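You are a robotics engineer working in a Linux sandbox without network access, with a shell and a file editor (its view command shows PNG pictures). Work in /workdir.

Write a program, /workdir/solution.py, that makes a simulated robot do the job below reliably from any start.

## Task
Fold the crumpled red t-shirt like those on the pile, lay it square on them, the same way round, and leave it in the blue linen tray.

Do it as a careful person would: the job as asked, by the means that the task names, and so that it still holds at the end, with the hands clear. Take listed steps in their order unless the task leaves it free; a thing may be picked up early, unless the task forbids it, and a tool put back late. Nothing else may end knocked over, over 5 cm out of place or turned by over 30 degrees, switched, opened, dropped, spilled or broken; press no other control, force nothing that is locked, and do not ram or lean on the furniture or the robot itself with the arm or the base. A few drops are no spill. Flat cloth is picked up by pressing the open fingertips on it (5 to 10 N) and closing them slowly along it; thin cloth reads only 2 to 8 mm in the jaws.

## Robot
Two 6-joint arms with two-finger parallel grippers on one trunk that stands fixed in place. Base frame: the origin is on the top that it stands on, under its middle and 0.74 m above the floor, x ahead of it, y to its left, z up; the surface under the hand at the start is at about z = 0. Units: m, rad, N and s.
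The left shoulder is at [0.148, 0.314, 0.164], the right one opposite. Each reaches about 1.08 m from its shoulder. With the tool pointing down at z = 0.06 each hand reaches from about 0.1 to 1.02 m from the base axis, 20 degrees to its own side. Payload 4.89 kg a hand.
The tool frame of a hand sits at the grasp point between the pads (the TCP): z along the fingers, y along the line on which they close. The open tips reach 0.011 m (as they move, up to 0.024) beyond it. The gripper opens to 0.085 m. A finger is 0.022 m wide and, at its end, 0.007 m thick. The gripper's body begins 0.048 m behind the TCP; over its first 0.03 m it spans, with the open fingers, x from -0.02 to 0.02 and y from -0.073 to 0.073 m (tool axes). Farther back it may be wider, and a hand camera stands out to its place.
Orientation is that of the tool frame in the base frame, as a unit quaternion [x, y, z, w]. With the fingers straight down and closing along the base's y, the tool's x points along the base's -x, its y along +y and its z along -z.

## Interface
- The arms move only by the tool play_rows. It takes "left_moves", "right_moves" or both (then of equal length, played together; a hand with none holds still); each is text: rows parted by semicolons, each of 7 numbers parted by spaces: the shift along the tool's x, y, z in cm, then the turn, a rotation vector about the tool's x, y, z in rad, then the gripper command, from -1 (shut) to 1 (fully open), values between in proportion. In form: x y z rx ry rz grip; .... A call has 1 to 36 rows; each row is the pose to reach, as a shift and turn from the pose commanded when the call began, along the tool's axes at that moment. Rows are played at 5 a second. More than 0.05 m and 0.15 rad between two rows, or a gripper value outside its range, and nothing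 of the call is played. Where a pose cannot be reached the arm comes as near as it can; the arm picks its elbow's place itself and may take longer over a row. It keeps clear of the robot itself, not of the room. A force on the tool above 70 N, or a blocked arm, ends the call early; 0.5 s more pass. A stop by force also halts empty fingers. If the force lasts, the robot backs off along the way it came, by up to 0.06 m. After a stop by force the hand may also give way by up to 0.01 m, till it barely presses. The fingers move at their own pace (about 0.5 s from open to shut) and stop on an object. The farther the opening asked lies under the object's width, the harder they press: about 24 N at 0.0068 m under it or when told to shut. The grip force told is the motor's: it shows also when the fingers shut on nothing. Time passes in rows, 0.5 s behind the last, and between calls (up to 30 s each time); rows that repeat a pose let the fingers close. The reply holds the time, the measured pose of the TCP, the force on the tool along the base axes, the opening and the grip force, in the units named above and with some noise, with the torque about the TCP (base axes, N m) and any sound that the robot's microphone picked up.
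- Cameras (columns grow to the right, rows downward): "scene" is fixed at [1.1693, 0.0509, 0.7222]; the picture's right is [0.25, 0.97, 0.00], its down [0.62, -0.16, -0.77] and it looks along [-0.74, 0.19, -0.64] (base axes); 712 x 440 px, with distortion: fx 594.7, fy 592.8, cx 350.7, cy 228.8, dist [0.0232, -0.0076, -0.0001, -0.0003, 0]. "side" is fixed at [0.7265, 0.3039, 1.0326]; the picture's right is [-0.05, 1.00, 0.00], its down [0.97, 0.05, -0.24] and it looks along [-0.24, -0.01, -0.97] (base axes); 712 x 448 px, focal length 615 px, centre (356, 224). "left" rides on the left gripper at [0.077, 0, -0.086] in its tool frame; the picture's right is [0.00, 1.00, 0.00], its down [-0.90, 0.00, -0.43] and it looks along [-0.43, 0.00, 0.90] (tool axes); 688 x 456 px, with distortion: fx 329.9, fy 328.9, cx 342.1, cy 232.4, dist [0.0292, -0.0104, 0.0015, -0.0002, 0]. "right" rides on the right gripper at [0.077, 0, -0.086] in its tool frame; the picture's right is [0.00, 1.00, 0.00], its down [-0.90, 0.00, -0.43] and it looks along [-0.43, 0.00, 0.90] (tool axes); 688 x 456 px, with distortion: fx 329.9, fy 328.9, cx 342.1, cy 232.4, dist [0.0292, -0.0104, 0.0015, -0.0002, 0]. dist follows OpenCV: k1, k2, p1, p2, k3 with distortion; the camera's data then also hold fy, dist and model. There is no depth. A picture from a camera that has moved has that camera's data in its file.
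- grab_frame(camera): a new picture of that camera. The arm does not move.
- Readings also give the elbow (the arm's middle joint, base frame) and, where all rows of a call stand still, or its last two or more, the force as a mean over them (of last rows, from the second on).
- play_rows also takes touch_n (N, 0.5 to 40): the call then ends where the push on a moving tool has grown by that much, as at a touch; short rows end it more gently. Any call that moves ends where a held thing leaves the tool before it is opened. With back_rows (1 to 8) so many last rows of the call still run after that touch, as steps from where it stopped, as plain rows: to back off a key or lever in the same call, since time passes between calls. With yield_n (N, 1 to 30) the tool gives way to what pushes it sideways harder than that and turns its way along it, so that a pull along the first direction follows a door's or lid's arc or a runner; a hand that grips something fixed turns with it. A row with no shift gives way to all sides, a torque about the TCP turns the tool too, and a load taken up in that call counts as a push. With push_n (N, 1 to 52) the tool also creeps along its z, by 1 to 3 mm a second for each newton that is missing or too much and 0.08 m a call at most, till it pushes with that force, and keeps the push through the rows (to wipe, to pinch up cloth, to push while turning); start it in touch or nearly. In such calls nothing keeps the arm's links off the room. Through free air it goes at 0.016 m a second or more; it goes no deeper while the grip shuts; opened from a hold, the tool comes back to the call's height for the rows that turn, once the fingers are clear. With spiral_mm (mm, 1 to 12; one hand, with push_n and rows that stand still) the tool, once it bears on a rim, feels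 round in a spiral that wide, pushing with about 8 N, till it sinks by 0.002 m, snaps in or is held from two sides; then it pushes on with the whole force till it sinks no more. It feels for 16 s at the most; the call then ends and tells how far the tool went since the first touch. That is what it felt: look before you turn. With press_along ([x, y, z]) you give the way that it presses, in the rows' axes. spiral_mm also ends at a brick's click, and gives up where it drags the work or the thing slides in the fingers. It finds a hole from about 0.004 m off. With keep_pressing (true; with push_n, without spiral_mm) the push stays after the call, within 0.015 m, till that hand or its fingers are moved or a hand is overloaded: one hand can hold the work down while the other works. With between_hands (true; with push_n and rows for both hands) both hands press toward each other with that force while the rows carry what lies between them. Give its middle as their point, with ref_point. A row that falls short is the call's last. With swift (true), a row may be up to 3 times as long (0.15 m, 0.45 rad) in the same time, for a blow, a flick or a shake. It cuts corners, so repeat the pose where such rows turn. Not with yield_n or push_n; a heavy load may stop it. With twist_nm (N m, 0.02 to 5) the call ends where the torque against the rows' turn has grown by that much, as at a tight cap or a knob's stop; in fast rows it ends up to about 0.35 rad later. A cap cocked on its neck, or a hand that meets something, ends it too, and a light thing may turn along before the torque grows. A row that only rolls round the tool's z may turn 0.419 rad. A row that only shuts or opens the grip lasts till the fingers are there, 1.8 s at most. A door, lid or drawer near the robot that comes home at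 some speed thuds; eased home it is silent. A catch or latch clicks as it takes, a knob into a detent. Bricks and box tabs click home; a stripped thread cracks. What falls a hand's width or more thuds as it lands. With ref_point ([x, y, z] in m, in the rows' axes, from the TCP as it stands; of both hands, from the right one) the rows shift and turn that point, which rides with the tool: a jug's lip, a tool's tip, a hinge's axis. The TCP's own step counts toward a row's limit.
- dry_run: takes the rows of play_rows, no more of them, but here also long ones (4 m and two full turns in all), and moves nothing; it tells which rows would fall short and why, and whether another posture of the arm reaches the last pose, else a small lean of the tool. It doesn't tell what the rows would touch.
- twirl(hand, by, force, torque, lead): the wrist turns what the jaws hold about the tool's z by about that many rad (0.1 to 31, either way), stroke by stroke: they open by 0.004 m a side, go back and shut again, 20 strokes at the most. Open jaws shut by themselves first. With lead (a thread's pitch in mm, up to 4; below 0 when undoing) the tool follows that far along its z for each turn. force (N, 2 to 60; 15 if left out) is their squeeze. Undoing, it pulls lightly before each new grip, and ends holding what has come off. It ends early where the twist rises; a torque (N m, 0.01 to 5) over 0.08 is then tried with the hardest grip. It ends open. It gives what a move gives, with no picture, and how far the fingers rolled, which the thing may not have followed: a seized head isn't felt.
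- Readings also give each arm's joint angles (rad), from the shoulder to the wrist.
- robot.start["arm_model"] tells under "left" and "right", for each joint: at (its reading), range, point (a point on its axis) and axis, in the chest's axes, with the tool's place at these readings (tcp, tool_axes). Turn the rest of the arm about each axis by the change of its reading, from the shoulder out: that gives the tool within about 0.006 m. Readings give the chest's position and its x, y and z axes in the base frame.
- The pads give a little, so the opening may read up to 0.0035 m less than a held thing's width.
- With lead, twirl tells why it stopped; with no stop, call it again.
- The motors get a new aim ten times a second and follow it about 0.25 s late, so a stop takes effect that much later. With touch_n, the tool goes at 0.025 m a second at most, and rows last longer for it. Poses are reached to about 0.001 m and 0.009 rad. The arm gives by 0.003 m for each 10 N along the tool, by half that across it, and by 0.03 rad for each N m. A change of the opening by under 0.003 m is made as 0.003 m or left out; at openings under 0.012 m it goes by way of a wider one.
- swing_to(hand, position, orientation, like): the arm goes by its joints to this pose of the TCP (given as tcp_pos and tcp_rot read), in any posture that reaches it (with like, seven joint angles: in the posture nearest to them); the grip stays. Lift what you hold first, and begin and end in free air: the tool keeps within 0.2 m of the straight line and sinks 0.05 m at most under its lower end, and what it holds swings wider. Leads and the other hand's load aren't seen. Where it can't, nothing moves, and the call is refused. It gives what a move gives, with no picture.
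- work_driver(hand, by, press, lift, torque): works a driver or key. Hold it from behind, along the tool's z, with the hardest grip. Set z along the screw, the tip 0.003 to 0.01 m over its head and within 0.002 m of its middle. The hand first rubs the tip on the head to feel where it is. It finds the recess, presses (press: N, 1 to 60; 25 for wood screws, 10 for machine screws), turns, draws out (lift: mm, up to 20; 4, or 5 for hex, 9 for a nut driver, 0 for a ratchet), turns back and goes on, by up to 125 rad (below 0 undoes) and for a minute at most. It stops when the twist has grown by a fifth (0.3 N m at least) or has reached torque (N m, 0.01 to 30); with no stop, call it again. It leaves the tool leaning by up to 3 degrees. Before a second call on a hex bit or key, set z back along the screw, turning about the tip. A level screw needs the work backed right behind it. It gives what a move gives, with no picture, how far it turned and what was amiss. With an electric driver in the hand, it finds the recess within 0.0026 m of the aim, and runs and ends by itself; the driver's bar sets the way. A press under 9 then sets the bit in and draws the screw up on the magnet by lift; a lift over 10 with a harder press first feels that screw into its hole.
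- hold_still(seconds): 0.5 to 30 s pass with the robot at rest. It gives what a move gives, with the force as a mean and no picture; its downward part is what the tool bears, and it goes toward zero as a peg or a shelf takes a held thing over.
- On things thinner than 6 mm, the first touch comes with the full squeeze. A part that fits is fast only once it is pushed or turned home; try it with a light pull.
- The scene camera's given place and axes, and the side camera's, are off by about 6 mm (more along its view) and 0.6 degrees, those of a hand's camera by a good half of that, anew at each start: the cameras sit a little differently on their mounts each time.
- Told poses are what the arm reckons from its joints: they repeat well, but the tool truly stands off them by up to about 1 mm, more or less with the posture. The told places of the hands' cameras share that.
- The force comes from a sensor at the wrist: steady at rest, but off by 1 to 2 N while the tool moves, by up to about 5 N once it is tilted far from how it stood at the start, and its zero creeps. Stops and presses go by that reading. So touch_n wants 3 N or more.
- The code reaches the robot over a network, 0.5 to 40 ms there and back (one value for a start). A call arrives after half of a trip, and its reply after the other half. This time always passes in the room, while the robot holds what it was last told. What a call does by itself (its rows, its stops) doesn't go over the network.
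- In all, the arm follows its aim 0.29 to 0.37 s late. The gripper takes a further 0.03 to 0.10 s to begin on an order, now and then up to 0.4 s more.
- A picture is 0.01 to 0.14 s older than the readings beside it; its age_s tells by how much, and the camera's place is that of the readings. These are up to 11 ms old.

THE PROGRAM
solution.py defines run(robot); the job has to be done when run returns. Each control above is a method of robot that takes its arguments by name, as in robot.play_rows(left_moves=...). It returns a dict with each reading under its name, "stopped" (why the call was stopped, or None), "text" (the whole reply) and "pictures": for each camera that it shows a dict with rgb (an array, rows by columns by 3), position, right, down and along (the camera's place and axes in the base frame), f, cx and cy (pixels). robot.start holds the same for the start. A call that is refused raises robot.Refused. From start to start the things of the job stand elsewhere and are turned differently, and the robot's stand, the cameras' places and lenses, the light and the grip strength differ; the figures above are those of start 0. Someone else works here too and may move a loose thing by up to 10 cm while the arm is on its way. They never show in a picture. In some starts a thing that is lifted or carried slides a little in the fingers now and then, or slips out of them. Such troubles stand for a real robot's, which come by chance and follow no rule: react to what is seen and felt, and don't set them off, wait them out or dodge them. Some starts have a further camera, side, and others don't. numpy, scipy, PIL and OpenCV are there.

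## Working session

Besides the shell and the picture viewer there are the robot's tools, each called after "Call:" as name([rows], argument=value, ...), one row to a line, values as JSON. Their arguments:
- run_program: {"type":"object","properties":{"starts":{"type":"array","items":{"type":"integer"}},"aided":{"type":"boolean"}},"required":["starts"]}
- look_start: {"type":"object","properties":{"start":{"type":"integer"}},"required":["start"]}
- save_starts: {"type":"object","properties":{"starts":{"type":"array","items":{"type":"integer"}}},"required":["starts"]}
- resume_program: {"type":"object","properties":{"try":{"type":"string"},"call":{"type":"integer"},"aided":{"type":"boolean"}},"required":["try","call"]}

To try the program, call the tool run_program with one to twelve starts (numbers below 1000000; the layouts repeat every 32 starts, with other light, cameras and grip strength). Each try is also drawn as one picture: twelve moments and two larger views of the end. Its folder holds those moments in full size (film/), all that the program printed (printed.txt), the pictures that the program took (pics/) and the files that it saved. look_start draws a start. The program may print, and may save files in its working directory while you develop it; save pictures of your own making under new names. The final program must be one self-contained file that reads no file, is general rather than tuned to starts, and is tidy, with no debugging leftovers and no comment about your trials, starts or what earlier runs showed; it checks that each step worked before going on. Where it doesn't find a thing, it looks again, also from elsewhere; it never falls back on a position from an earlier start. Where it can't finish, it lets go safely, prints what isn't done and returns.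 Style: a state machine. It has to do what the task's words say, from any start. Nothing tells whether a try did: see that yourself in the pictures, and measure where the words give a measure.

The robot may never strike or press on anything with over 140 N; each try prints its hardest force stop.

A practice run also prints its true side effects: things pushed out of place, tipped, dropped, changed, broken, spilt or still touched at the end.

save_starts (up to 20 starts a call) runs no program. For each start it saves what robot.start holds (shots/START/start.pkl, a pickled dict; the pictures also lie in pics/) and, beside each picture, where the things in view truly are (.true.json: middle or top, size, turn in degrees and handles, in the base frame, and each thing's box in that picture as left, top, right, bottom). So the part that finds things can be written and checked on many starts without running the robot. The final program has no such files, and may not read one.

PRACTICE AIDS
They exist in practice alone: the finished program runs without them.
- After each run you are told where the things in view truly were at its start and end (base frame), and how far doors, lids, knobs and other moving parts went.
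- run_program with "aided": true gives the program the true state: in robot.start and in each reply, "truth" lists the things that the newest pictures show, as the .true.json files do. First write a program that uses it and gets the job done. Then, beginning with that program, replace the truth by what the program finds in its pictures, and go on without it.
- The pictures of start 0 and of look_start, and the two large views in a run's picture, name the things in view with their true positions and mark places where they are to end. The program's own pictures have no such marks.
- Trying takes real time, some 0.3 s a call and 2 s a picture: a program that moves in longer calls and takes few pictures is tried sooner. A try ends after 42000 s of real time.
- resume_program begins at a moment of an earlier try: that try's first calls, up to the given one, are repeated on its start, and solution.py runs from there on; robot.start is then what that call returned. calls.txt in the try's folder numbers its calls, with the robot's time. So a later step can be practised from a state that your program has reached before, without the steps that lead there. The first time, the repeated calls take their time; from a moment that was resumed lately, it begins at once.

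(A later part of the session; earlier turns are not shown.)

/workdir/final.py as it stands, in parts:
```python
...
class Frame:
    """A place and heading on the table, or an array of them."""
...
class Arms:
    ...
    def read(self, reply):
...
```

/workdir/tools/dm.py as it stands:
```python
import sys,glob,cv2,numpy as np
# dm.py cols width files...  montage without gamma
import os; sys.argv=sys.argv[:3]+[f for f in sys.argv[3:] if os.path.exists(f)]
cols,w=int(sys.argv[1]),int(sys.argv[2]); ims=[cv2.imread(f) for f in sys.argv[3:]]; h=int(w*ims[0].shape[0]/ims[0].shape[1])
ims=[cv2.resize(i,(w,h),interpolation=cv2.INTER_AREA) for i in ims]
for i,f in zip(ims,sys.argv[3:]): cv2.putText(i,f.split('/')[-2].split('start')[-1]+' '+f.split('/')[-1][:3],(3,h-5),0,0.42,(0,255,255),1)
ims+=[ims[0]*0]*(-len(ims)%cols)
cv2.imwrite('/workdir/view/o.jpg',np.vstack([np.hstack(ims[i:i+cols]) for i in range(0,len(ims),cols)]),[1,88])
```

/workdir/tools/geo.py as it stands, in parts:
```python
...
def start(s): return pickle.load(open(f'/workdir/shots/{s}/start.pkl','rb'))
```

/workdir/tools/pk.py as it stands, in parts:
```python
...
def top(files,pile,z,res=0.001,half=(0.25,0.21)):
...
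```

```bash
cd /workdir; for s in 7 8 11 13; do echo == $s; awk '/STATE fold_hem/{p=1} p' runs/013_start$s/log.txt | awk '/STATE take_back/{exit} {print}' | cut -c1-230 | grep -v TRUTH; done | head -230
```

```text
== 7
 6518s t=109.6 #56 STATE fold_hem
 6527s t=112.1 #57   play  | [0.3, 0.073, 0.578] F[-0.1, 0.2, -0.2] g0.0852 | [0.3, -0.378, 0.578] F[-0.2, 0.0, 0.1] g0.0852
 6529s t=112.1 #58     truth open 0.66 neck [0.199, -0.357, 0.002] own [[0.362, 0.299, 0.009], [0.612, 0.14, 0.024], [0.249, -0.204, 0.018], [0.177, -0.219, 0.007]] top 0.035
 6532s t=112.1 #59   cloth area 0.220 hidden 0.0020 up False letters False at [0.344, -0.048]
 6539s t=114.1 #60   play  | [0.346, 0.302, 0.578] F[0.2, 0.0, 0.2] g0.0852 | [0.346, -0.149, 0.58] F[0.0, -0.4, -0.1] g0.0852
 6544s t=114.1 #62   cloth area 0.223 hidden 0.0001 up False letters False at [0.34, -0.055]
 6544s t=114.1 #62   match (0.539,0.192,-122.4) iou 0.906
 6544s t=114.1 #62   edge from [0.06, 0.0] way (0, 1): 0.138
 6544s t=114.1 #62   edge from [0.18, 0.0] way (0, 1): 0.139
 6544s t=114.1 #62   edge from [0.3, 0.0] way (0, 1): 0.136
 6544s t=114.1 #62   edge from [0.42, 0.0] way (0, 1): 0.135
 6544s t=114.1 #62   edge from [0.54, 0.0] way (0, 1): 0.140
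 6544s t=114.1 #62   edge from [0.55, 0.08] way (1, 0): 0.105
 6544s t=114.1 #62   edge from [0.55, 0.06] way (1, 0): 0.098
 6544s t=114.1 #62   edge from [0.55, -0.06] way (1, 0): 0.107
 6544s t=114.1 #62   edge from [0.55, -0.08] way (1, 0): 0.100
 6544s t=114.1 #62   squared (0.530,0.189,-122.3) side 1
 6544s t=114.1 #62   edge from [0.07, 0.0] way (0, -1): 0.221
 6544s t=114.1 #62   edge from [0.12, 0.123] way (-1, 0): 0.136
 6544s t=114.1 #62   edge from [0.12, -0.196] way (-1, 0): 0.130
 6580s t=118.0 #63   play  | [0.362, 0.287, 0.027] F[-0.1, -0.5, 3.9] g0.0432 | [0.632, 0.125, 0.028] F[-0.2, -0.5, 0.4] g0.0423
 6913s t=125.4 #64   play  | [0.362, 0.286, 0.029] F[-0.4, -1.7, 5.0] g0.0065 | [0.632, 0.126, 0.029] F[-1.0, -0.8, 2.8] g0.006
 7059s t=128.9 #66   play  | [0.086, -0.145, 0.036] F[1.5, -0.7, 3.5] g0.0027 | [0.34, -0.32, 0.038] F[-0.8, 1.3, 6.7] g0.0041
 7118s t=130.4 #68   play  | [0.086, -0.146, 0.145] F[0.9, -0.9, 0.6] g0.0428 | [0.338, -0.319, 0.147] F[-0.8, -0.3, 0.2] g0.042
 7118s t=130.4 #68 STATE measure
 7146s t=132.9 #69   play  | [0.299, -0.007, 0.449] F[-0.1, -0.4, 0.3] g0.0848 | [0.3, -0.38, 0.449] F[-0.2, 0.6, -1.0] g0.0852
 7148s t=132.9 #70     truth open 0.35 neck [0.209, -0.345, 0.002] own [[0.072, -0.143, 0.045], [0.292, -0.337, 0.029], [0.254, -0.192, 0.016], [0.184, -0.208, 0.005]] top 0.052
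 7150s t=132.9 #71   cloth area 0.120 hidden 0.0014 up False letters False at [0.261, -0.172]
 7156s t=135.0 #72   play  | [0.305, 0.239, 0.58] F[0.1, 0.0, 0.5] g0.0848 | [0.306, -0.212, 0.579] F[-0.3, -0.2, 0.0] g0.0852
 7159s t=135.0 #74   cloth area 0.119 hidden 0.0000 up False letters False at [0.262, -0.175]
 7160s t=135.0 #74   match (0.552,0.179,-124.4) iou 0.898
 7160s t=135.0 #74   edge from [0.36, 0.0] way (0, 1): 0.136
 7160s t=135.0 #74   edge from [0.42, 0.0] way (0, 1): 0.138
 7160s t=135.0 #74   edge from [0.48, 0.0] way (0, 1): 0.138
 7160s t=135.0 #74   edge from [0.54, 0.0] way (0, 1): 0.141
 7160s t=135.0 #74   edge from [0.55, 0.08] way (1, 0): 0.086
 7160s t=135.0 #74   edge from [0.55, 0.06] way (1, 0): 0.079
 7160s t=135.0 #74   edge from [0.55, -0.06] way (1, 0): 0.090
 7160s t=135.0 #74   edge from [0.55, -0.08] way (1, 0): 0.085
 7160s t=135.0 #74   squared (0.544,0.197,-122.9) side 1
 7160s t=135.0 #74   edge from [0.45, 0.1] way (-1, 0): 0.147
 7160s t=135.0 #74   edge from [0.45, -0.1] way (-1, 0): 0.154
 7160s t=135.0 #74   edge from [0.559, 0.0] way (0, 1): 0.144
 7160s t=135.0 #74   edge from [0.338, 0.0] way (0, 1): 0.145
 7160s t=135.0 #74 STATE fetch_tray
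 7169s t=137.7 #75   play  | [0.547, 0.469, 0.529] F[0.0, -0.4, 0.1] g0.0848 | [0.406, -0.42, 0.443] F[-0.7, 0.3, 0.2] g0.0852
 7171s t=137.7 #76   tray (0.548,0.487,357.7) seen 1.00
 7198s t=144.5 #77   play  | [0.548, 0.467, 0.529] F[-0.1, 0.0, 0.3] g0.0848 | [0.406, -0.42, 0.445] F[-1.0, 0.3, -0.4] g0.0852
 7200s t=144.5 #78   tray (0.547,0.487,177.7) seen 1.00
 7209s t=146.9 #79   play  | [0.574, 0.646, 0.071] F[-0.4, -1.0, -0.6] g0.06 | [0.406, -0.42, 0.445] F[-0.8, 0.0, 0.0] g0.0852
 7221s t=149.5 #80   play touch_n | [0.574, 0.657, 0.024] F[-0.4, -0.9, -0.1] g0.06 | [0.406, -0.42, 0.445] F[-0.9, 0.0, 0.2] g0.0852
 7253s t=154.2 #81   play  | [0.561, 0.334, 0.212] F[-0.7, -0.6, -0.9] g0.06 | [0.406, -0.42, 0.446] F[-1.2, 0.3, -0.4] g0.0852
 7259s t=155.7 #82   play  | [0.536, 0.167, 0.528] F[-0.2, 0.3, -0.1] g0.0852 | [0.407, -0.42, 0.445] F[-0.9, -0.4, 0.2] g0.0852
 7261s t=155.7 #83   tray (0.531,0.188,177.5) seen 1.00
 7261s t=155.7 #83   pile (0.536,0.190,358.3)
 7261s t=155.7 #83 STATE drape
 7310s t=163.7 #84   play  | [0.484, -0.168, 0.035] F[0.4, -0.9, 1.1] g0.0597 | [0.366, -0.347, 0.032] F[-0.5, 0.2, 3.1] g0.06
 7679s t=171.2 #85   play  | [0.46, -0.164, 0.029] F[0.3, -1.4, 8.1] g0.0065 | [0.341, -0.344, 0.027] F[-1.6, 0.8, 13.0] g0.0071
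 7747s t=172.9 #87   play  | [0.379, -0.094, 0.186] F[0.4, -2.0, -0.4] g0.0032 | [0.256, -0.278, 0.184] F[0.2, 0.5, -0.4] g0.006
 7753s t=172.9 #89     truth open 0.26 neck [0.192, -0.331, 0.053] own [[0.071, -0.144, 0.044], [0.216, -0.286, 0.134], [0.248, -0.189, 0.016], [0.185, -0.209, 0.005]] top 0.188
 7753s t=172.9 #89   left_behind False scoop 0.033 0.45 0.027 truth [0.192, -0.331, 0.053]
 7911s t=177.9 #90   play  | [0.671, 0.257, 0.574] F[-2.9, 0.7, -0.1] g0.0027 | [0.442, 0.258, 0.569] F[2.8, 0.6, -2.5] g0.0056
 8089s t=182.8 #92   play  | [0.68, 0.318, 0.081] F[-1.5, 0.2, 1.8] g0.0027 | [0.443, 0.337, 0.081] F[1.4, -3.0, 0.4] g0.0044
 8162s t=184.9 #94   play  | [0.679, 0.334, 0.192] F[-0.1, 0.7, 0.2] g0.0236 | [0.444, 0.347, 0.191] F[-0.1, -0.9, -1.1] g0.0236
 8162s t=184.9 #94 STATE check
 8171s t=187.6 #95   play  | [0.533, 0.169, 0.529] F[-0.2, 0.2, 0.0] g0.0852 | [0.401, -0.42, 0.446] F[0.0, -0.1, -0.1] g0.0852
 8173s t=187.6 #96     truth open 0.27 neck [0.41, 0.204, 0.045] own [[0.45, 0.167, 0.054], [0.439, 0.303, 0.051], [0.515, 0.146, 0.07], [0.518, 0.268, 0.044]] top 0.1
 8173s t=187.6 #96   tray (0.536,0.192,-2.2) seen 1.00
 8173s t=187.6 #96   flaws {'sticking out': 0.87, 'off the middle': 0.14, 'too far along': 0.27}
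== 8
 7131s t=131.6 #66 STATE fold_hem
 7139s t=133.5 #67   play  | [0.3, 0.082, 0.58] F[-0.1, 0.8, 0.2] g0.0852 | [0.3, -0.369, 0.579] F[-0.3, -0.1, 0.5] g0.0852
 7141s t=133.5 #68     truth open 0.68 neck [0.288, -0.342, 0.002] own [[0.349, 0.345, 0.004], [0.607, 0.224, 0.008], [0.326, -0.2, 0.024], [0.233, -0.204, 0.006]] top 0.029
 7143s t=133.5 #69   cloth area 0.233 hidden 0.0019 up False letters False at [0.383, -0.023]
 7150s t=135.6 #70   play  | [0.367, 0.314, 0.58] F[0.0, 0.1, -0.2] g0.0852 | [0.366, -0.138, 0.579] F[0.3, 0.3, 0.4] g0.0852
 7154s t=135.6 #72   cloth area 0.234 hidden 0.0000 up False letters False at [0.384, -0.02]
 7154s t=135.6 #72   match (0.544,0.260,-112.3) iou 0.926
 7154s t=135.6 #72   edge from [0.06, 0.0] way (0, 1): 0.133
 7154s t=135.6 #72   edge from [0.18, 0.0] way (0, 1): 0.134
 7154s t=135.6 #72   edge from [0.3, 0.0] way (0, 1): 0.136
 7154s t=135.6 #72   edge from [0.42, 0.0] way (0, 1): 0.140
 7154s t=135.6 #72   edge from [0.54, 0.0] way (0, 1): 0.146
 7154s t=135.6 #72   edge from [0.55, 0.08] way (1, 0): 0.104
 7154s t=135.6 #72   edge from [0.55, 0.06] way (1, 0): 0.113
 7154s t=135.6 #72   edge from [0.55, -0.06] way (1, 0): 0.101
 7154s t=135.6 #72   edge from [0.55, -0.08] way (1, 0): 0.106
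 7154s t=135.6 #72   squared (0.527,0.254,-110.7) side 1
 7154s t=135.6 #72   edge from [0.07, 0.0] way (0, -1): 0.214
 7154s t=135.6 #72   edge from [0.12, 0.123] way (-1, 0): 0.135
 7154s t=135.6 #72   edge from [0.12, -0.189] way (-1, 0): 0.141
 7179s t=139.6 #73   play  | [0.356, 0.324, 0.027] F[-0.9, -0.7, 0.9] g0.0428 | [0.642, 0.21, 0.029] F[0.5, -0.2, 0.7] g0.0428
 7461s t=147.1 #74   play  | [0.356, 0.324, 0.028] F[0.8, -0.9, 3.4] g0.0052 | [0.642, 0.21, 0.03] F[0.5, 0.0, 1.2] g0.0068
 7597s t=150.7 #76   play  | [0.159, -0.18, 0.038] F[-0.7, 0.2, 2.7] g0.0052 | [0.44, -0.28, 0.041] F[1.3, 1.1, 1.6] g0.0064
 7655s t=152.3 #78   play  | [0.16, -0.182, 0.148] F[-0.5, 0.1, -0.1] g0.0432 | [0.442, -0.281, 0.148] F[0.7, 0.4, -0.3] g0.0424
 7655s t=152.3 #78 STATE measure
 7676s t=154.6 #79   play  | [0.299, -0.008, 0.451] F[-0.8, -0.4, 0.1] g0.0852 | [0.302, -0.378, 0.45] F[0.1, -0.4, 0.2] g0.0852
 7677s t=154.6 #80     truth open 0.37 neck [0.293, -0.327, 0.002] own [[0.151, -0.174, 0.022], [0.395, -0.289, 0.024], [0.325, -0.19, 0.017], [0.24, -0.19, 0.005]] top 0.041
 7679s t=154.6 #81   cloth area 0.126 hidden 0.0000 up False letters False at [0.337, -0.147]
 7679s t=154.6 #81   match (0.557,0.256,-113.8) iou 0.934
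 7679s t=154.6 #81   edge from [0.36, 0.0] way (0, 1): 0.140
 7679s t=154.6 #81   edge from [0.42, 0.0] way (0, 1): 0.138
 7679s t=154.6 #81   edge from [0.48, 0.0] way (0, 1): 0.140
 7679s t=154.6 #81   edge from [0.54, 0.0] way (0, 1): 0.146
 7679s t=154.6 #81   edge from [0.55, 0.08] way (1, 0): 0.091
 7679s t=154.6 #81   edge from [0.55, 0.06] way (1, 0): 0.096
 7679s t=154.6 #81   edge from [0.55, -0.06] way (1, 0): 0.090
 7679s t=154.6 #81   edge from [0.55, -0.08] way (1, 0): 0.092
 7679s t=154.6 #81   squared (0.542,0.267,-111.8) side 1
 7679s t=154.6 #81   edge from [0.45, 0.1] way (-1, 0): 0.161
 7679s t=154.6 #81   edge from [0.45, -0.1] way (-1, 0): 0.163
 7679s t=154.6 #81   edge from [0.56, 0.0] way (0, 1): 0.145
 7679s t=154.6 #81   edge from [0.324, 0.0] way (0, 1): 0.149
 7679s t=154.6 #81 STATE fetch_tray
 7691s t=157.5 #82   play  | [0.531, 0.523, 0.528] F[-0.1, -0.4, 0.4] g0.0852 | [0.407, -0.42, 0.445] F[-0.1, 0.2, -0.2] g0.0852
 7693s t=157.5 #83   tray (0.530,0.545,180.5) seen 1.00
 7732s t=167.9 #84   play  | [0.531, 0.525, 0.528] F[-0.3, 0.2, 0.4] g0.0852 | [0.407, -0.42, 0.445] F[-0.2, 0.4, -0.1] g0.0852
 7734s t=167.9 #85   tray (0.530,0.543,0.6) seen 1.00
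 7743s t=170.4 #86   play  | [0.548, 0.705, 0.073] F[0.3, -0.6, 0.6] g0.0592 | [0.407, -0.42, 0.445] F[-0.3, 0.6, -0.1] g0.0852
 7752s t=173.2 #87   play touch_n | [0.548, 0.715, 0.022] F[0.0, -0.2, 0.3] g0.0592 | [0.407, -0.42, 0.445] F[-0.3, 0.5, -0.4] g0.0852
 7783s t=177.9 #88   play  | [0.548, 0.391, 0.212] F[0.0, -0.2, 0.0] g0.0592 | [0.407, -0.42, 0.445] F[-0.5, 0.5, 0.0] g0.0852
 7789s t=179.5 #89   play  | [0.533, 0.224, 0.529] F[-0.5, 0.2, 0.4] g0.0852 | [0.407, -0.42, 0.444] F[-0.1, 0.6, 0.0] g0.0852
 7791s t=179.5 #90   tray (0.529,0.248,0.2) seen 1.00
 7791s t=179.5 #90   pile (0.534,0.255,1.5)
 7791s t=179.5 #90 STATE drape
 7834s t=188.0 #91   play  | [0.564, -0.088, 0.034] F[0.5, 0.0, 0.1] g0.0592 | [0.472, -0.302, 0.032] F[0.1, 1.3, 1.2] g0.0596
 7933s t=191.0 #92   play  | [0.54, -0.09, 0.026] F[0.1, -0.1, 6.0] g0.0016 | [0.448, -0.304, 0.025] F[0.0, 0.9, 5.2] g0.0036
 7999s t=192.8 #94   play  | [0.446, -0.038, 0.187] F[0.1, -0.2, -0.3] g0.0016 | [0.354, -0.258, 0.188] F[0.1, 0.6, -0.7] g0.0036
 8005s t=192.8 #96     truth open 0.27 neck [0.286, -0.32, 0.036] own [[0.151, -0.174, 0.022], [0.313, -0.242, 0.142], [0.314, -0.183, 0.024], [0.24, -0.19, 0.005]] top 0.189
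 8006s t=192.8 #96   left_behind False scoop 0.033 0.45 0.027 truth [0.286, -0.32, 0.036]
 8144s t=197.9 #97   play  | [0.676, 0.328, 0.573] F[-1.5, 0.7, 0.3] g0.0016 | [0.429, 0.32, 0.566] F[1.0, -0.2, -0.1] g0.0036
 8320s t=202.9 #99   play  | [0.68, 0.385, 0.083] F[-1.1, 0.1, 0.7] g0.0016 | [0.427, 0.393, 0.083] F[1.4, -1.2, 1.0] g0.0032
 8384s t=205.1 #101   play  | [0.678, 0.408, 0.192] F[-0.6, 0.3, -0.3] g0.0236 | [0.431, 0.402, 0.19] F[0.4, -0.3, 0.5] g0.0232
 8384s t=205.1 #101 STATE check
 8394s t=207.9 #102   play  | [0.53, 0.228, 0.529] F[-0.3, 0.4, 0.5] g0.0852 | [0.404, -0.421, 0.442] F[0.5, 0.4, 0.2] g0.0852
 8396s t=207.9 #103     truth open 0.27 neck [0.371, 0.248, 0.047] own [[0.433, 0.218, 0.061], [0.436, 0.368, 0.05], [0.486, 0.242, 0.055], [0.493, 0.358, 0.045]] top 0.087
 8396s t=207.9 #103   tray (0.531,0.251,0.0) seen 1.00
 8396s t=207.9 #103   flaws {'sticking out': 0.91, 'off the middle': 1.06, 'too far along': 0.96}
 8396s t=207.9 #103 TROUBLE check: off the middle
== 11
 7733s t=153.4 #79 STATE fold_hem
 7753s t=156.5 #80   play  | [0.372, -0.023, 0.579] F[1.6, 0.0, 0.5] g0.0852 | [0.375, -0.476, 0.58] F[-0.1, 0.5, 0.3] g0.0852
 7755s t=156.5 #81     truth open 0.66 neck [0.19, -0.338, 0.002] own [[0.796, -0.162, 0.011], [0.846, -0.54, 0.004], [0.308, -0.449, 0.001], [0.312, -0.381, 0.022]] top 0.035
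 7756s t=156.5 #82   cloth area 0.220 hidden 0.0000 up False letters False at [0.509, -0.355]
 7756s t=156.5 #82   match (0.819,-0.296,-176.3) iou 0.917
 7756s t=156.5 #82   edge from [0.06, 0.0] way (0, -1): 0.133
 7756s t=156.5 #82   edge from [0.18, 0.0] way (0, -1): 0.145
 7756s t=156.5 #82   edge from [0.3, 0.0] way (0, -1): 0.140
 7756s t=156.5 #82   edge from [0.42, 0.0] way (0, -1): 0.139
 7756s t=156.5 #82   edge from [0.54, 0.0] way (0, -1): 0.139
 7756s t=156.5 #82   edge from [0.55, 0.08] way (1, 0): 0.090
 7756s t=156.5 #82   edge from [0.55, 0.06] way (1, 0): 0.089
 7756s t=156.5 #82   edge from [0.55, -0.06] way (1, 0): 0.086
 7756s t=156.5 #82   edge from [0.55, -0.08] way (1, 0): 0.088
 7756s t=156.5 #82   squared (0.830,-0.301,-176.6) side -1
 7757s t=156.5 #82   edge from [0.07, 0.0] way (0, 1): 0.228
 7757s t=156.5 #82   edge from [0.12, -0.123] way (-1, 0): 0.106
 7757s t=156.5 #82   edge from [0.12, 0.2] way (-1, 0): 0.113
 7814s t=161.3 #83   play  | [0.788, -0.172, 0.03] F[1.6, 0.3, 4.7] g0.0428 | [0.814, -0.501, 0.025] F[0.7, 0.9, 2.5] g0.0424
 7905s t=164.2 #84   play  | [0.788, -0.172, 0.031] F[-0.8, -0.5, 6.6] g0.0032 | [0.814, -0.501, 0.026] F[-0.6, 1.8, 4.6] g0.0032
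 8025s t=167.6 #86   play  | [0.316, -0.216, 0.036] F[1.4, -0.3, 2.6] g0.0028 | [0.335, -0.53, 0.038] F[1.2, 1.2, 2.1] g0.0032
 8074s t=169.1 #88   play  | [0.315, -0.216, 0.148] F[1.3, 0.1, -0.1] g0.0432 | [0.334, -0.532, 0.148] F[-0.1, 0.1, -0.4] g0.0424
 8074s t=169.1 #88 STATE measure
 8092s t=170.9 #89   play  | [0.323, -0.063, 0.449] F[0.5, -0.5, 0.3] g0.0848 | [0.324, -0.436, 0.449] F[-0.4, 1.1, 0.4] g0.0852
 8093s t=170.9 #90     truth open 0.39 neck [0.194, -0.335, 0.002] own [[0.334, -0.191, 0.042], [0.351, -0.572, 0.016], [0.311, -0.449, 0.001], [0.314, -0.384, 0.015]] top 0.054
 8095s t=170.9 #91   cloth area 0.130 hidden 0.0004 up False letters False at [0.378, -0.37]
 8095s t=170.9 #91   match (0.832,-0.311,-177.7) iou 0.967
 8095s t=170.9 #91   edge from [0.36, 0.0] way (0, -1): 0.145
 8095s t=170.9 #91   edge from [0.42, 0.0] way (0, -1): 0.144
 8095s t=170.9 #91   edge from [0.48, 0.0] way (0, -1): 0.145
 8095s t=170.9 #91   edge from [0.54, 0.0] way (0, -1): 0.143
 8095s t=170.9 #91   edge from [0.55, 0.08] way (1, 0): 0.100
 8095s t=170.9 #91   edge from [0.55, 0.06] way (1, 0): 0.098
 8095s t=170.9 #91   edge from [0.55, -0.06] way (1, 0): 0.091
 8095s t=170.9 #91   edge from [0.55, -0.08] way (1, 0): 0.096
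 8095s t=170.9 #91   squared (0.832,-0.306,-177.1) side -1
 8095s t=170.9 #91   edge from [0.45, -0.1] way (-1, 0): 0.169
 8095s t=170.9 #91   edge from [0.45, 0.1] way (-1, 0): 0.170
 8095s t=170.9 #91   edge from [0.519, 0.0] way (0, -1): 0.144
 8095s t=170.9 #91   edge from [0.316, 0.0] way (0, -1): 0.141
 8095s t=170.9 #91 STATE fetch_tray
 8106s t=174.5 #92   play  | [0.636, 0.366, 0.528] F[0.5, -0.2, 0.3] g0.0848 | [0.406, -0.421, 0.446] F[-0.2, 0.8, -0.6] g0.0852
 8107s t=174.5 #93   tray (0.636,0.386,2.5) seen 1.00
 8118s t=177.8 #94   play  | [0.636, 0.366, 0.528] F[0.3, -0.5, 0.6] g0.0848 | [0.407, -0.419, 0.444] F[0.6, 0.9, -0.3] g0.0852
 8120s t=177.8 #95   tray (0.636,0.386,2.3) seen 1.00
 8127s t=180.2 #96   play  | [0.649, 0.549, 0.073] F[0.3, -0.5, 0.7] g0.06 | [0.407, -0.419, 0.444] F[0.8, 1.0, -0.2] g0.0852
 8135s t=182.9 #97   play touch_n | [0.649, 0.559, 0.022] F[0.0, -0.7, 0.8] g0.06 | [0.407, -0.419, 0.444] F[0.9, 1.0, -0.4] g0.0852
 8164s t=187.4 #98   play  | [0.66, 0.265, 0.213] F[0.3, -0.4, 0.5] g0.06 | [0.408, -0.419, 0.444] F[0.1, 1.0, -0.1] g0.0852
 8174s t=189.9 #99   play  | [0.61, 0.082, 0.526] F[0.3, -0.2, 0.2] g0.0848 | [0.407, -0.42, 0.445] F[-0.1, 0.8, 0.5] g0.0852
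 8175s t=189.9 #100   tray (0.647,0.119,182.0) seen 0.99
 8176s t=189.9 #100   pile (0.652,0.126,3.0)
 8176s t=189.9 #100 STATE drape
 8206s t=195.3 #101   play  | [0.512, -0.177, 0.032] F[1.6, 0.6, 0.2] g0.06 | [0.305, -0.184, 0.032] F[0.5, -0.5, 1.7] g0.0596
 8471s t=202.7 #102   play  | [0.506, -0.202, 0.028] F[-0.5, 0.1, 10.3] g0.0084 | [0.307, -0.208, 0.026] F[-0.3, 2.5, 8.3] g0.0072
 8530s t=204.4 #104   play  | [0.518, -0.304, 0.184] F[0.7, 0.7, -0.7] g0.0072 | [0.313, -0.312, 0.187] F[1.5, 0.6, -1.5] g0.0036
 8536s t=204.4 #106     truth open 0.26 neck [0.208, -0.336, 0.027] own [[0.459, -0.41, 0.017], [0.35, -0.571, 0.017], [0.31, -0.449, 0.001], [0.318, -0.391, 0.014]] top 0.19
 8536s t=204.4 #106   left_behind False scoop 0.033 0.45 0.027 truth [0.208, -0.336, 0.027]
 8686s t=209.2 #107   play  | [0.799, 0.081, 0.569] F[-3.6, -0.3, 1.7] g0.0072 | [0.588, 0.038, 0.571] F[3.8, 1.7, 0.4] g0.0036
 8880s t=214.2 #109   play  | [0.808, 0.002, 0.08] F[-2.8, 0.8, 3.5] g0.0068 | [0.594, -0.022, 0.08] F[2.0, 3.9, 4.3] g0.0036
 8957s t=217.0 #111   play  | [0.807, -0.014, 0.19] F[-0.5, -0.3, 0.9] g0.0228 | [0.597, -0.047, 0.187] F[-0.1, 1.9, 2.4] g0.0236
 8957s t=217.0 #111 STATE check
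 8969s t=219.9 #112   play  | [0.61, 0.086, 0.526] F[0.0, 0.1, 0.7] g0.0852 | [0.4, -0.426, 0.445] F[-0.2, 1.9, 0.5] g0.0852
 8970s t=219.9 #113     truth open 0.32 neck [0.498, 0.129, 0.045] own [[0.744, 0.133, 0.044], [0.781, 0.114, 0.05], [0.634, 0.09, 0.044], [0.604, 0.138, 0.048]] top 0.089
 8971s t=219.9 #113   tray (0.651,0.125,182.2) seen 0.99
 8971s t=219.9 #113   flaws {'sticking out': 3.01, 'off the middle': 0.09, 'too far along': 0.52}
 8971s t=219.9 #113 TROUBLE check: sticking out
== 13
 8724s t=195.9 #95 STATE fold_hem
 8736s t=198.4 #96   play  | [0.301, 0.109, 0.579] F[1.0, -1.2, -1.6] g0.0851 | [0.3, -0.34, 0.58] F[0.8, 0.3, 0.3] g0.0848
 8738s t=198.4 #97     truth open 0.66 neck [0.187, -0.316, 0.002] own [[0.384, 0.343, 0.012], [0.613, 0.145, 0.016], [0.233, -0.155, 0.018], [0.197, -0.195, 0.007]] top 0.042
 8740s t=198.4 #98   cloth area 0.218 hidden 0.0017 up False letters False at [0.344, -0.015]
 8749s t=200.4 #99   play  | [0.347, 0.319, 0.579] F[0.8, -1.3, -0.8] g0.0851 | [0.346, -0.134, 0.58] F[1.0, -0.2, 0.8] g0.0848
 8753s t=200.4 #101   cloth area 0.223 hidden 0.0002 up False letters False at [0.339, -0.02]
 8753s t=200.4 #101   match (0.546,0.216,-124.8) iou 0.885
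 8753s t=200.4 #101   edge from [0.06, 0.0] way (0, 1): 0.138
 8753s t=200.4 #101   edge from [0.18, 0.0] way (0, 1): 0.138
 8753s t=200.4 #101   edge from [0.3, 0.0] way (0, 1): 0.135
 8753s t=200.4 #101   edge from [0.42, 0.0] way (0, 1): 0.135
 8753s t=200.4 #101   edge from [0.54, 0.0] way (0, 1): 0.135
 8753s t=200.4 #101   edge from [0.55, 0.08] way (1, 0): 0.101
 8753s t=200.4 #101   edge from [0.55, 0.06] way (1, 0): 0.098
 8753s t=200.4 #101   edge from [0.55, -0.06] way (1, 0): 0.111
 8753s t=200.4 #101   edge from [0.55, -0.08] way (1, 0): 0.105
 8753s t=200.4 #101   squared (0.535,0.210,-125.1) side 1
 8753s t=200.4 #101   edge from [0.07, 0.0] way (0, -1): 0.219
 8753s t=200.4 #101   edge from [0.12, 0.123] way (-1, 0): 0.139
 8753s t=200.4 #101   edge from [0.12, -0.194] way (-1, 0): 0.130
 8786s t=204.3 #102   play  | [0.376, 0.31, 0.027] F[0.7, -0.3, 1.4] g0.0432 | [0.637, 0.139, 0.027] F[0.3, 0.4, 3.5] g0.0429
 9060s t=211.6 #103   play  | [0.376, 0.31, 0.028] F[1.3, -0.6, 3.4] g0.0083 | [0.637, 0.139, 0.029] F[0.0, -1.1, 5.5] g0.0083
 9197s t=215.1 #105   play  | [0.079, -0.112, 0.039] F[2.7, 0.5, 4.1] g0.0043 | [0.316, -0.29, 0.037] F[1.5, 1.8, 4.8] g0.0036
```

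```bash
cd /workdir; ls runs/013_start11 | tr '\n' ' '; echo; ls runs/013_start7 | tr '\n' ' '
```

```text
c011_pull_out.jpg c013_pull_out.jpg c015_trail.jpg c017_take_far_end.jpg c020_take_far_end.jpg c022_take_far_end.jpg c024_take_far_end.jpg c026_take_far_end.jpg c028_trail.jpg c030_take_far_end.jpg c033_take_far_end.jpg c035_take_far_end.jpg c037_take_far_end.jpg c039_take_far_end.jpg c041_lay_open.jpg c043_lay_open.jpg c050_spread.jpg c052_spread.jpg c054_draw_flat.jpg c056_draw_flat.jpg c063_spread.jpg c065_spread.jpg c067_draw_flat.jpg c069_draw_flat.jpg c076_fold_side.jpg c078_fold_side.jpg c085_fold_hem.jpg c087_fold_hem.jpg c103_drape.jpg c105_drape.jpg c108_drape.jpg c110_drape.jpg c117_take_back.jpg c119_take_back.jpg c121_put_down.jpg calls.txt d01_pile.jpg d02_table.jpg d03_pull_out.jpg d04_take_far_end.jpg d05_take_far_end.jpg d06_spread.jpg d07_spread.jpg d08_fold_side.jpg d09_fold_hem.jpg d10_pile.jpg d11_drape.jpg d12_peel.jpg d13_check.jpg d14_end.jpg film film.png log.txt pics printed.txt r003_survey0.jpg r003_survey0.pkl r003_survey1.jpg r003_survey1.pkl r005_survey0.jpg r005_survey0.pkl r082_fold_hem0.jpg r082_fold_hem0.pkl r082_fold_hem1.jpg r082_fold_hem1.pkl r091_measure0.jpg r091_measure0.pkl r091_measure1.jpg r091_measure1.pkl r093_fetch_tray0.jpg r093_fetch_tray0.pkl r095_fetch_tray0.jpg r095_fetch_tray0.pkl r100_fetch_tray0.jpg r100_fetch_tray0.pkl r106_peel0.jpg r106_peel0.pkl r113_check0.jpg r113_check0.pkl s000_survey.pkl s005_pull_out.pkl s013_trail.pkl s015_take_far_end.pkl s026_trail.pkl s028_take_far_end.pkl s039_lay_open.pkl s044_assess.pkl s047_spread.pkl s052_draw_flat.pkl s057_assess.pkl s060_spread.pkl s065_draw_flat.pkl s070_assess.pkl s073_fold_side.pkl s079_fold_hem.pkl s088_measure.pkl s091_fetch_tray.pkl s100_drape.pkl s111_check.pkl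 s113_take_back.pkl s119_put_down.pkl s122_make_room.pkl s131_assess.pkl s134_pull_out.pkl solution.py 
c011_pull_out.jpg c013_pull_out.jpg c015_trail.jpg c017_take_far_end.jpg c020_take_far_end.jpg c022_take_far_end.jpg c024_take_far_end.jpg c026_take_far_end.jpg c028_lay_open.jpg c030_lay_open.jpg c037_spread.jpg c039_spread.jpg c041_draw_flat.jpg c043_draw_flat.jpg c053_fold_side.jpg c055_fold_side.jpg c065_fold_hem.jpg c067_fold_hem.jpg c086_drape.jpg c088_drape.jpg c091_drape.jpg c093_drape.jpg c100_take_back.jpg c102_take_back.jpg c104_put_down.jpg calls.txt d01_pile.jpg d02_table.jpg d03_pull_out.jpg d04_take_far_end.jpg d05_spread.jpg d06_fold_side.jpg d07_fold_hem.jpg d08_pile.jpg d09_drape.jpg d10_peel.jpg d11_check.jpg d12_end.jpg film film.png log.txt pics printed.txt r003_survey0.jpg r003_survey0.pkl r003_survey1.jpg r003_survey1.pkl r005_survey0.jpg r005_survey0.pkl r059_fold_hem0.jpg r059_fold_hem0.pkl r059_fold_hem1.jpg r059_fold_hem1.pkl r062_fold_hem0.jpg r062_fold_hem0.pkl r062_fold_hem1.jpg r062_fold_hem1.pkl r071_measure0.jpg r071_measure0.pkl r071_measure1.jpg r071_measure1.pkl r074_measure0.jpg r074_measure0.pkl r074_measure1.jpg r074_measure1.pkl r076_fetch_tray0.jpg r076_fetch_tray0.pkl r078_fetch_tray0.jpg r078_fetch_tray0.pkl r083_fetch_tray0.jpg r083_fetch_tray0.pkl r089_peel0.jpg r089_peel0.pkl r096_check0.jpg r096_check0.pkl s000_survey.pkl s005_pull_out.pkl s013_trail.pkl s015_take_far_end.pkl s026_lay_open.pkl s031_assess.pkl s034_spread.pkl s039_draw_flat.pkl s044_assess.pkl s050_fold_side.pkl s056_fold_hem.pkl s068_measure.pkl s074_fetch_tray.pkl s083_drape.pkl s094_check.pkl s096_take_back.pkl s102_put_down.pkl s105_make_room.pkl s114_assess.pkl s117_pull_out.pkl solution.py 
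```

```bash
cd /workdir; rm -f view/o.jpg; python3 tools/dm.py 4 480 runs/013_start11/{d11_drape,d12_peel,c105_drape,c108_drape}.jpg runs/013_start7/{d09_drape,d10_peel,c088_drape,c091_drape}.jpg $(ls runs/013_start13/d*_drape.jpg runs/013_start13/d*_peel.jpg) $(ls runs/013_start13/c*_drape.jpg | sed -n 2,3p) $(ls runs/013_start8/d*_drape.jpg runs/013_start8/d*_peel.jpg) $(ls runs/013_start8/c*_drape.jpg | sed -n 2,3p); cat tools/pk.py
```

```text
# pk.py out-size run:pattern ... : top-down views of the pile in the pile's frame
import sys,glob,pickle,re,cv2,numpy as np
sys.path.insert(0,'/workdir'); import final as F
def top(files,pile,z,res=0.001,half=(0.25,0.21)):
    x,y=np.meshgrid(np.arange(half[0],-half[0],-res),np.arange(half[1],-half[1],-res),indexing='ij')
    P=pile.world(np.stack([x,y],-1)); out=[]
    for f in files:
        pic,clear=pickle.load(open(f[:-4]+'.pkl','rb')); im=cv2.imread(f)
        px,d=F.project(pic,np.dstack([P,np.full(x.shape,z)]).astype(np.float32))
        o=cv2.remap(im,px.astype(np.float32),None,cv2.INTER_CUBIC); o=(255*np.clip(o/255*1.5,0,1)**0.8).astype(np.uint8)
        to=lambda p:np.round(np.c_[(half[1]-p[:,1])/res,(half[0]-p[:,0])/res]).astype(np.int32)
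        cv2.polylines(o,[to(F.PILE_OUTLINE)],True,(0,255,255),1); cv2.polylines(o,[to(F.box(F.PILE_HALF+0.015))],True,(0,255,0),1); cv2.polylines(o,[to(F.box(F.PILE_HALF-0.025))],True,(255,255,0),1)
        cv2.line(o,tuple(map(int,to(np.array([[0.2,0]]))[0])),tuple(map(int,to(np.array([[-0.2,0]]))[0])),(255,255,255),1)
        cv2.putText(o,f.split('start')[-1],(4,16),0,0.55,(0,0,255),2); out.append(o)
    return out
if __name__=='__main__':
    out=[]
    for run in sys.argv[1:]:
        log=open(run+'/log.txt').read(); 
        for m in re.finditer(r'#(\d+) STATE check',log):
            n=int(m[1]); p=re.findall(r'pile \(([^)]*)\)',log[:m.start()])[-1].split(','); pile=F.Frame([float(p[0]),float(p[1])],np.radians(float(p[2])))
            fs=sorted(glob.glob(run+'/r*.jpg')); k=lambda f:int(f.split('/')[-1][1:4])
            before=[f for f in fs if k(f)<=n and 'peel' not in f][-1:]; after=[f for f in fs if k(f)>n][:1]
            out+=top(before,pile,0.043)+top(after,pile,0.062)
            t=re.search(r'TRUTH (.*)',log[m.start():])
            if t:
                t=eval(t[1])[0]; print(run,'corners',np.round(pile.local(t['corners']),3).tolist(),'neck',np.round(pile.local(t['neck']),3),'own',np.round(pile.local(t['own_corners']),3).tolist(),'top',t['top_z'])
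    out+=[out[0]*0]*(-len(out)%4)
    cv2.imwrite('/workdir/view/o.jpg',np.vstack([np.hstack(out[i:i+4]) for i in range(0,len(out),4)]),[1,88])
```

View /workdir/view/o.jpg

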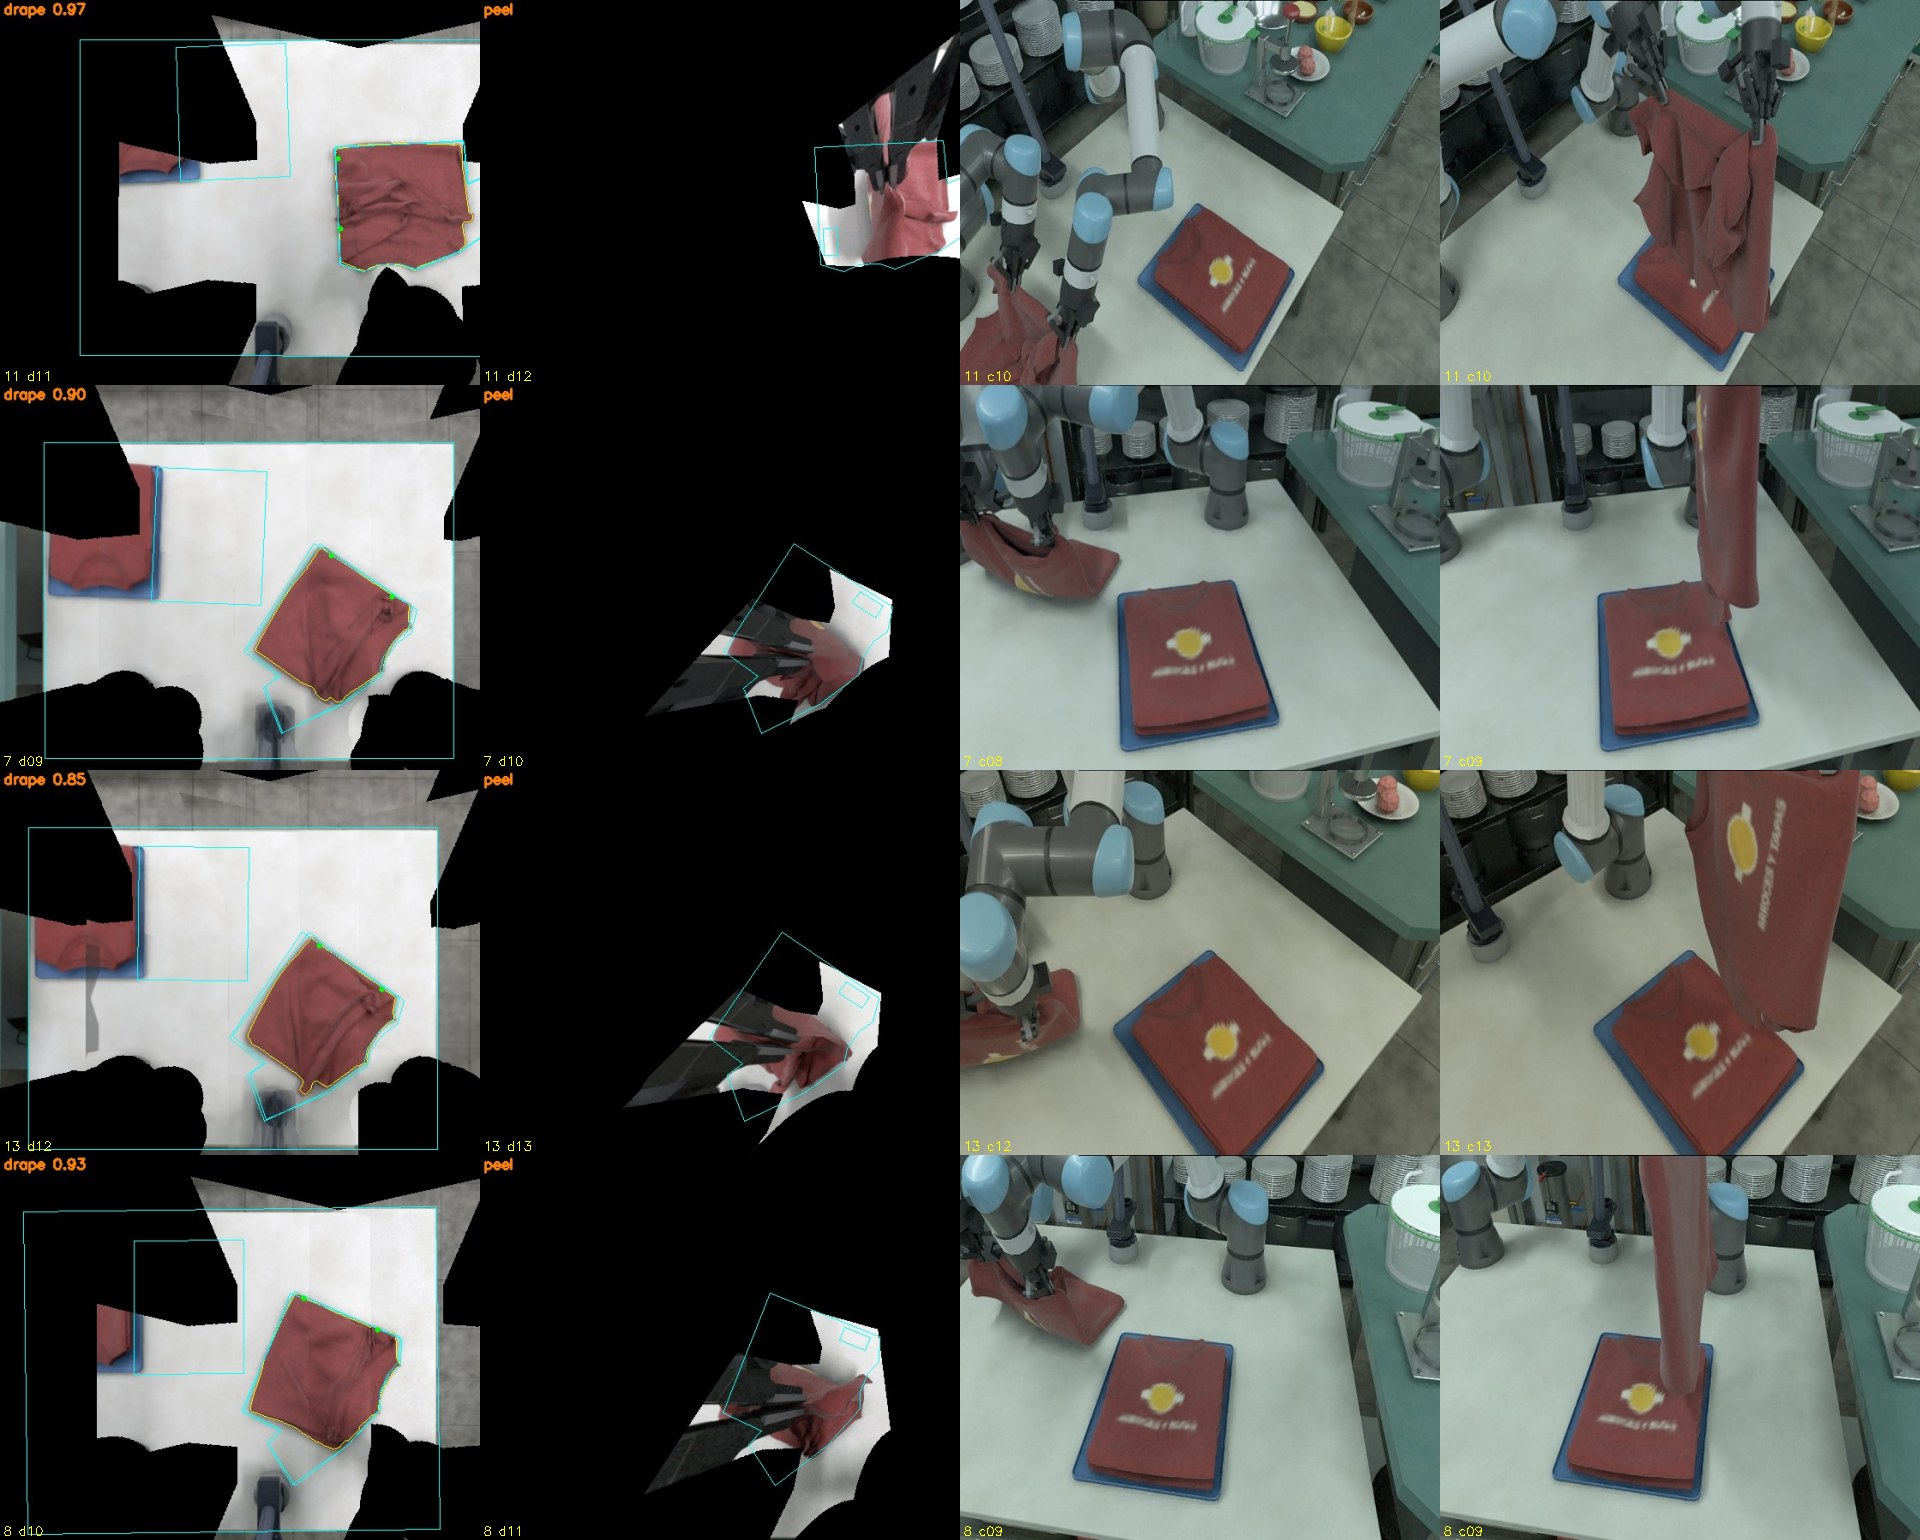

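```bash
cd /workdir; rm -f view/o.jpg; python3 - <<'E'
import sys,glob,re,cv2,numpy as np
sys.path.insert(0,'tools'); from pk import *
out=[]
for run in sorted(glob.glob('runs/012*'))+sorted(glob.glob('runs/013*')):
    log=open(run+'/log.txt').read()
    for m in re.finditer(r'#(\d+) STATE check',log):
        n=int(m[1]); p=re.findall(r'pile \(([^)]*)\)',log[:m.start()])[-1].split(','); pile=F.Frame([float(p[0]),float(p[1])],np.radians(float(p[2])))
        fs=sorted(glob.glob(run+'/r*.jpg')); k=lambda f:int(f.split('/')[-1][1:4])
        out+=top([f for f in fs if k(f)>n][:1],pile,0.062,res=0.0008,half=(0.23,0.19))
        if len(out)==7: out+=top([f for f in fs if k(f)<=n and 'peel' not in f][-1:],pile,0.043,res=0.0008,half=(0.23,0.19))
cv2.imwrite('view/o.jpg',np.vstack([np.hstack(out[i:i+4]) for i in range(0,len(out),4)]),[1,90])
E
python3 tools/pk.py runs/012_start{0,21,3} >/tmp/o.txt 2>&1; cat /tmp/o.txt; python3 - <<'E'
import sys,glob,re,cv2,numpy as np
sys.path.insert(0,'/workdir/tools'); from pk import *
out=[]
for run in sorted(glob.glob('/workdir/runs/012*'))+sorted(glob.glob('/workdir/runs/013*')):
    log=open(run+'/log.txt').read()
    for m in re.finditer(r'#(\d+) STATE check',log):
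        n=int(m[1]); p=re.findall(r'pile \(([^)]*)\)',log[:m.start()])[-1].split(','); pile=F.Frame([float(p[0]),float(p[1])],np.radians(float(p[2])))
        fs=sorted(glob.glob(run+'/r*.jpg')); k=lambda f:int(f.split('/')[-1][1:4])
        out+=top([f for f in fs if k(f)>n][:1],pile,0.062,res=0.0008,half=(0.23,0.19))
        if len(out)==7: out+=top([f for f in fs if k(f)<=n and 'peel' not in f][-1:],pile,0.043,res=0.0008,half=(0.23,0.19))
cv2.imwrite('/workdir/view/o.jpg',np.vstack([np.hstack(out[i:i+4]) for i in range(0,len(out),4)]),[1,90])
E
grep -h TRUTH runs/013_start7/log.txt | cut -c1-1500
```

```text
runs/012_start0 corners [[-0.161, -0.104], [0.168, -0.134], [0.201, 0.121], [-0.154, 0.153]] neck [-0.166  0.029] own [[-0.119, -0.09], [-0.062, -0.011], [-0.021, -0.046], [0.002, 0.033]] top 0.083
runs/012_start21 corners [[-0.156, 0.14], [-0.16, -0.139], [0.164, -0.132], [0.177, 0.125]] neck [-0.157  0.017] own [[-0.161, -0.126], [-0.106, -0.028], [-0.015, -0.046], [-0.006, 0.069]] top 0.082
runs/012_start3 corners [[-0.11, 0.144], [-0.157, -0.135], [0.19, -0.123], [0.182, 0.129]] neck [-0.15  -0.011] own [[-0.099, 0.046], [-0.098, 0.143], [0.008, -0.049], [-0.04, 0.092]] top 0.085
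 8173s t=187.6 #96     TRUTH [{'name': 'red staff t-shirt', 'centre': [0.568, 0.2, 0.057], 'corners': [[0.407, 0.328, 0.044], [0.383, 0.08, 0.053], [0.729, 0.075, 0.069], [0.712, 0.329, 0.069]], 'top_z': 0.1, 'own_corners': [[0.45, 0.167, 0.054], [0.439, 0.303, 0.051], [0.515, 0.146, 0.07], [0.518, 0.268, 0.044]], 'lies_open': 0.27, 'neck': [0.41, 0.204, 0.045]}]
```

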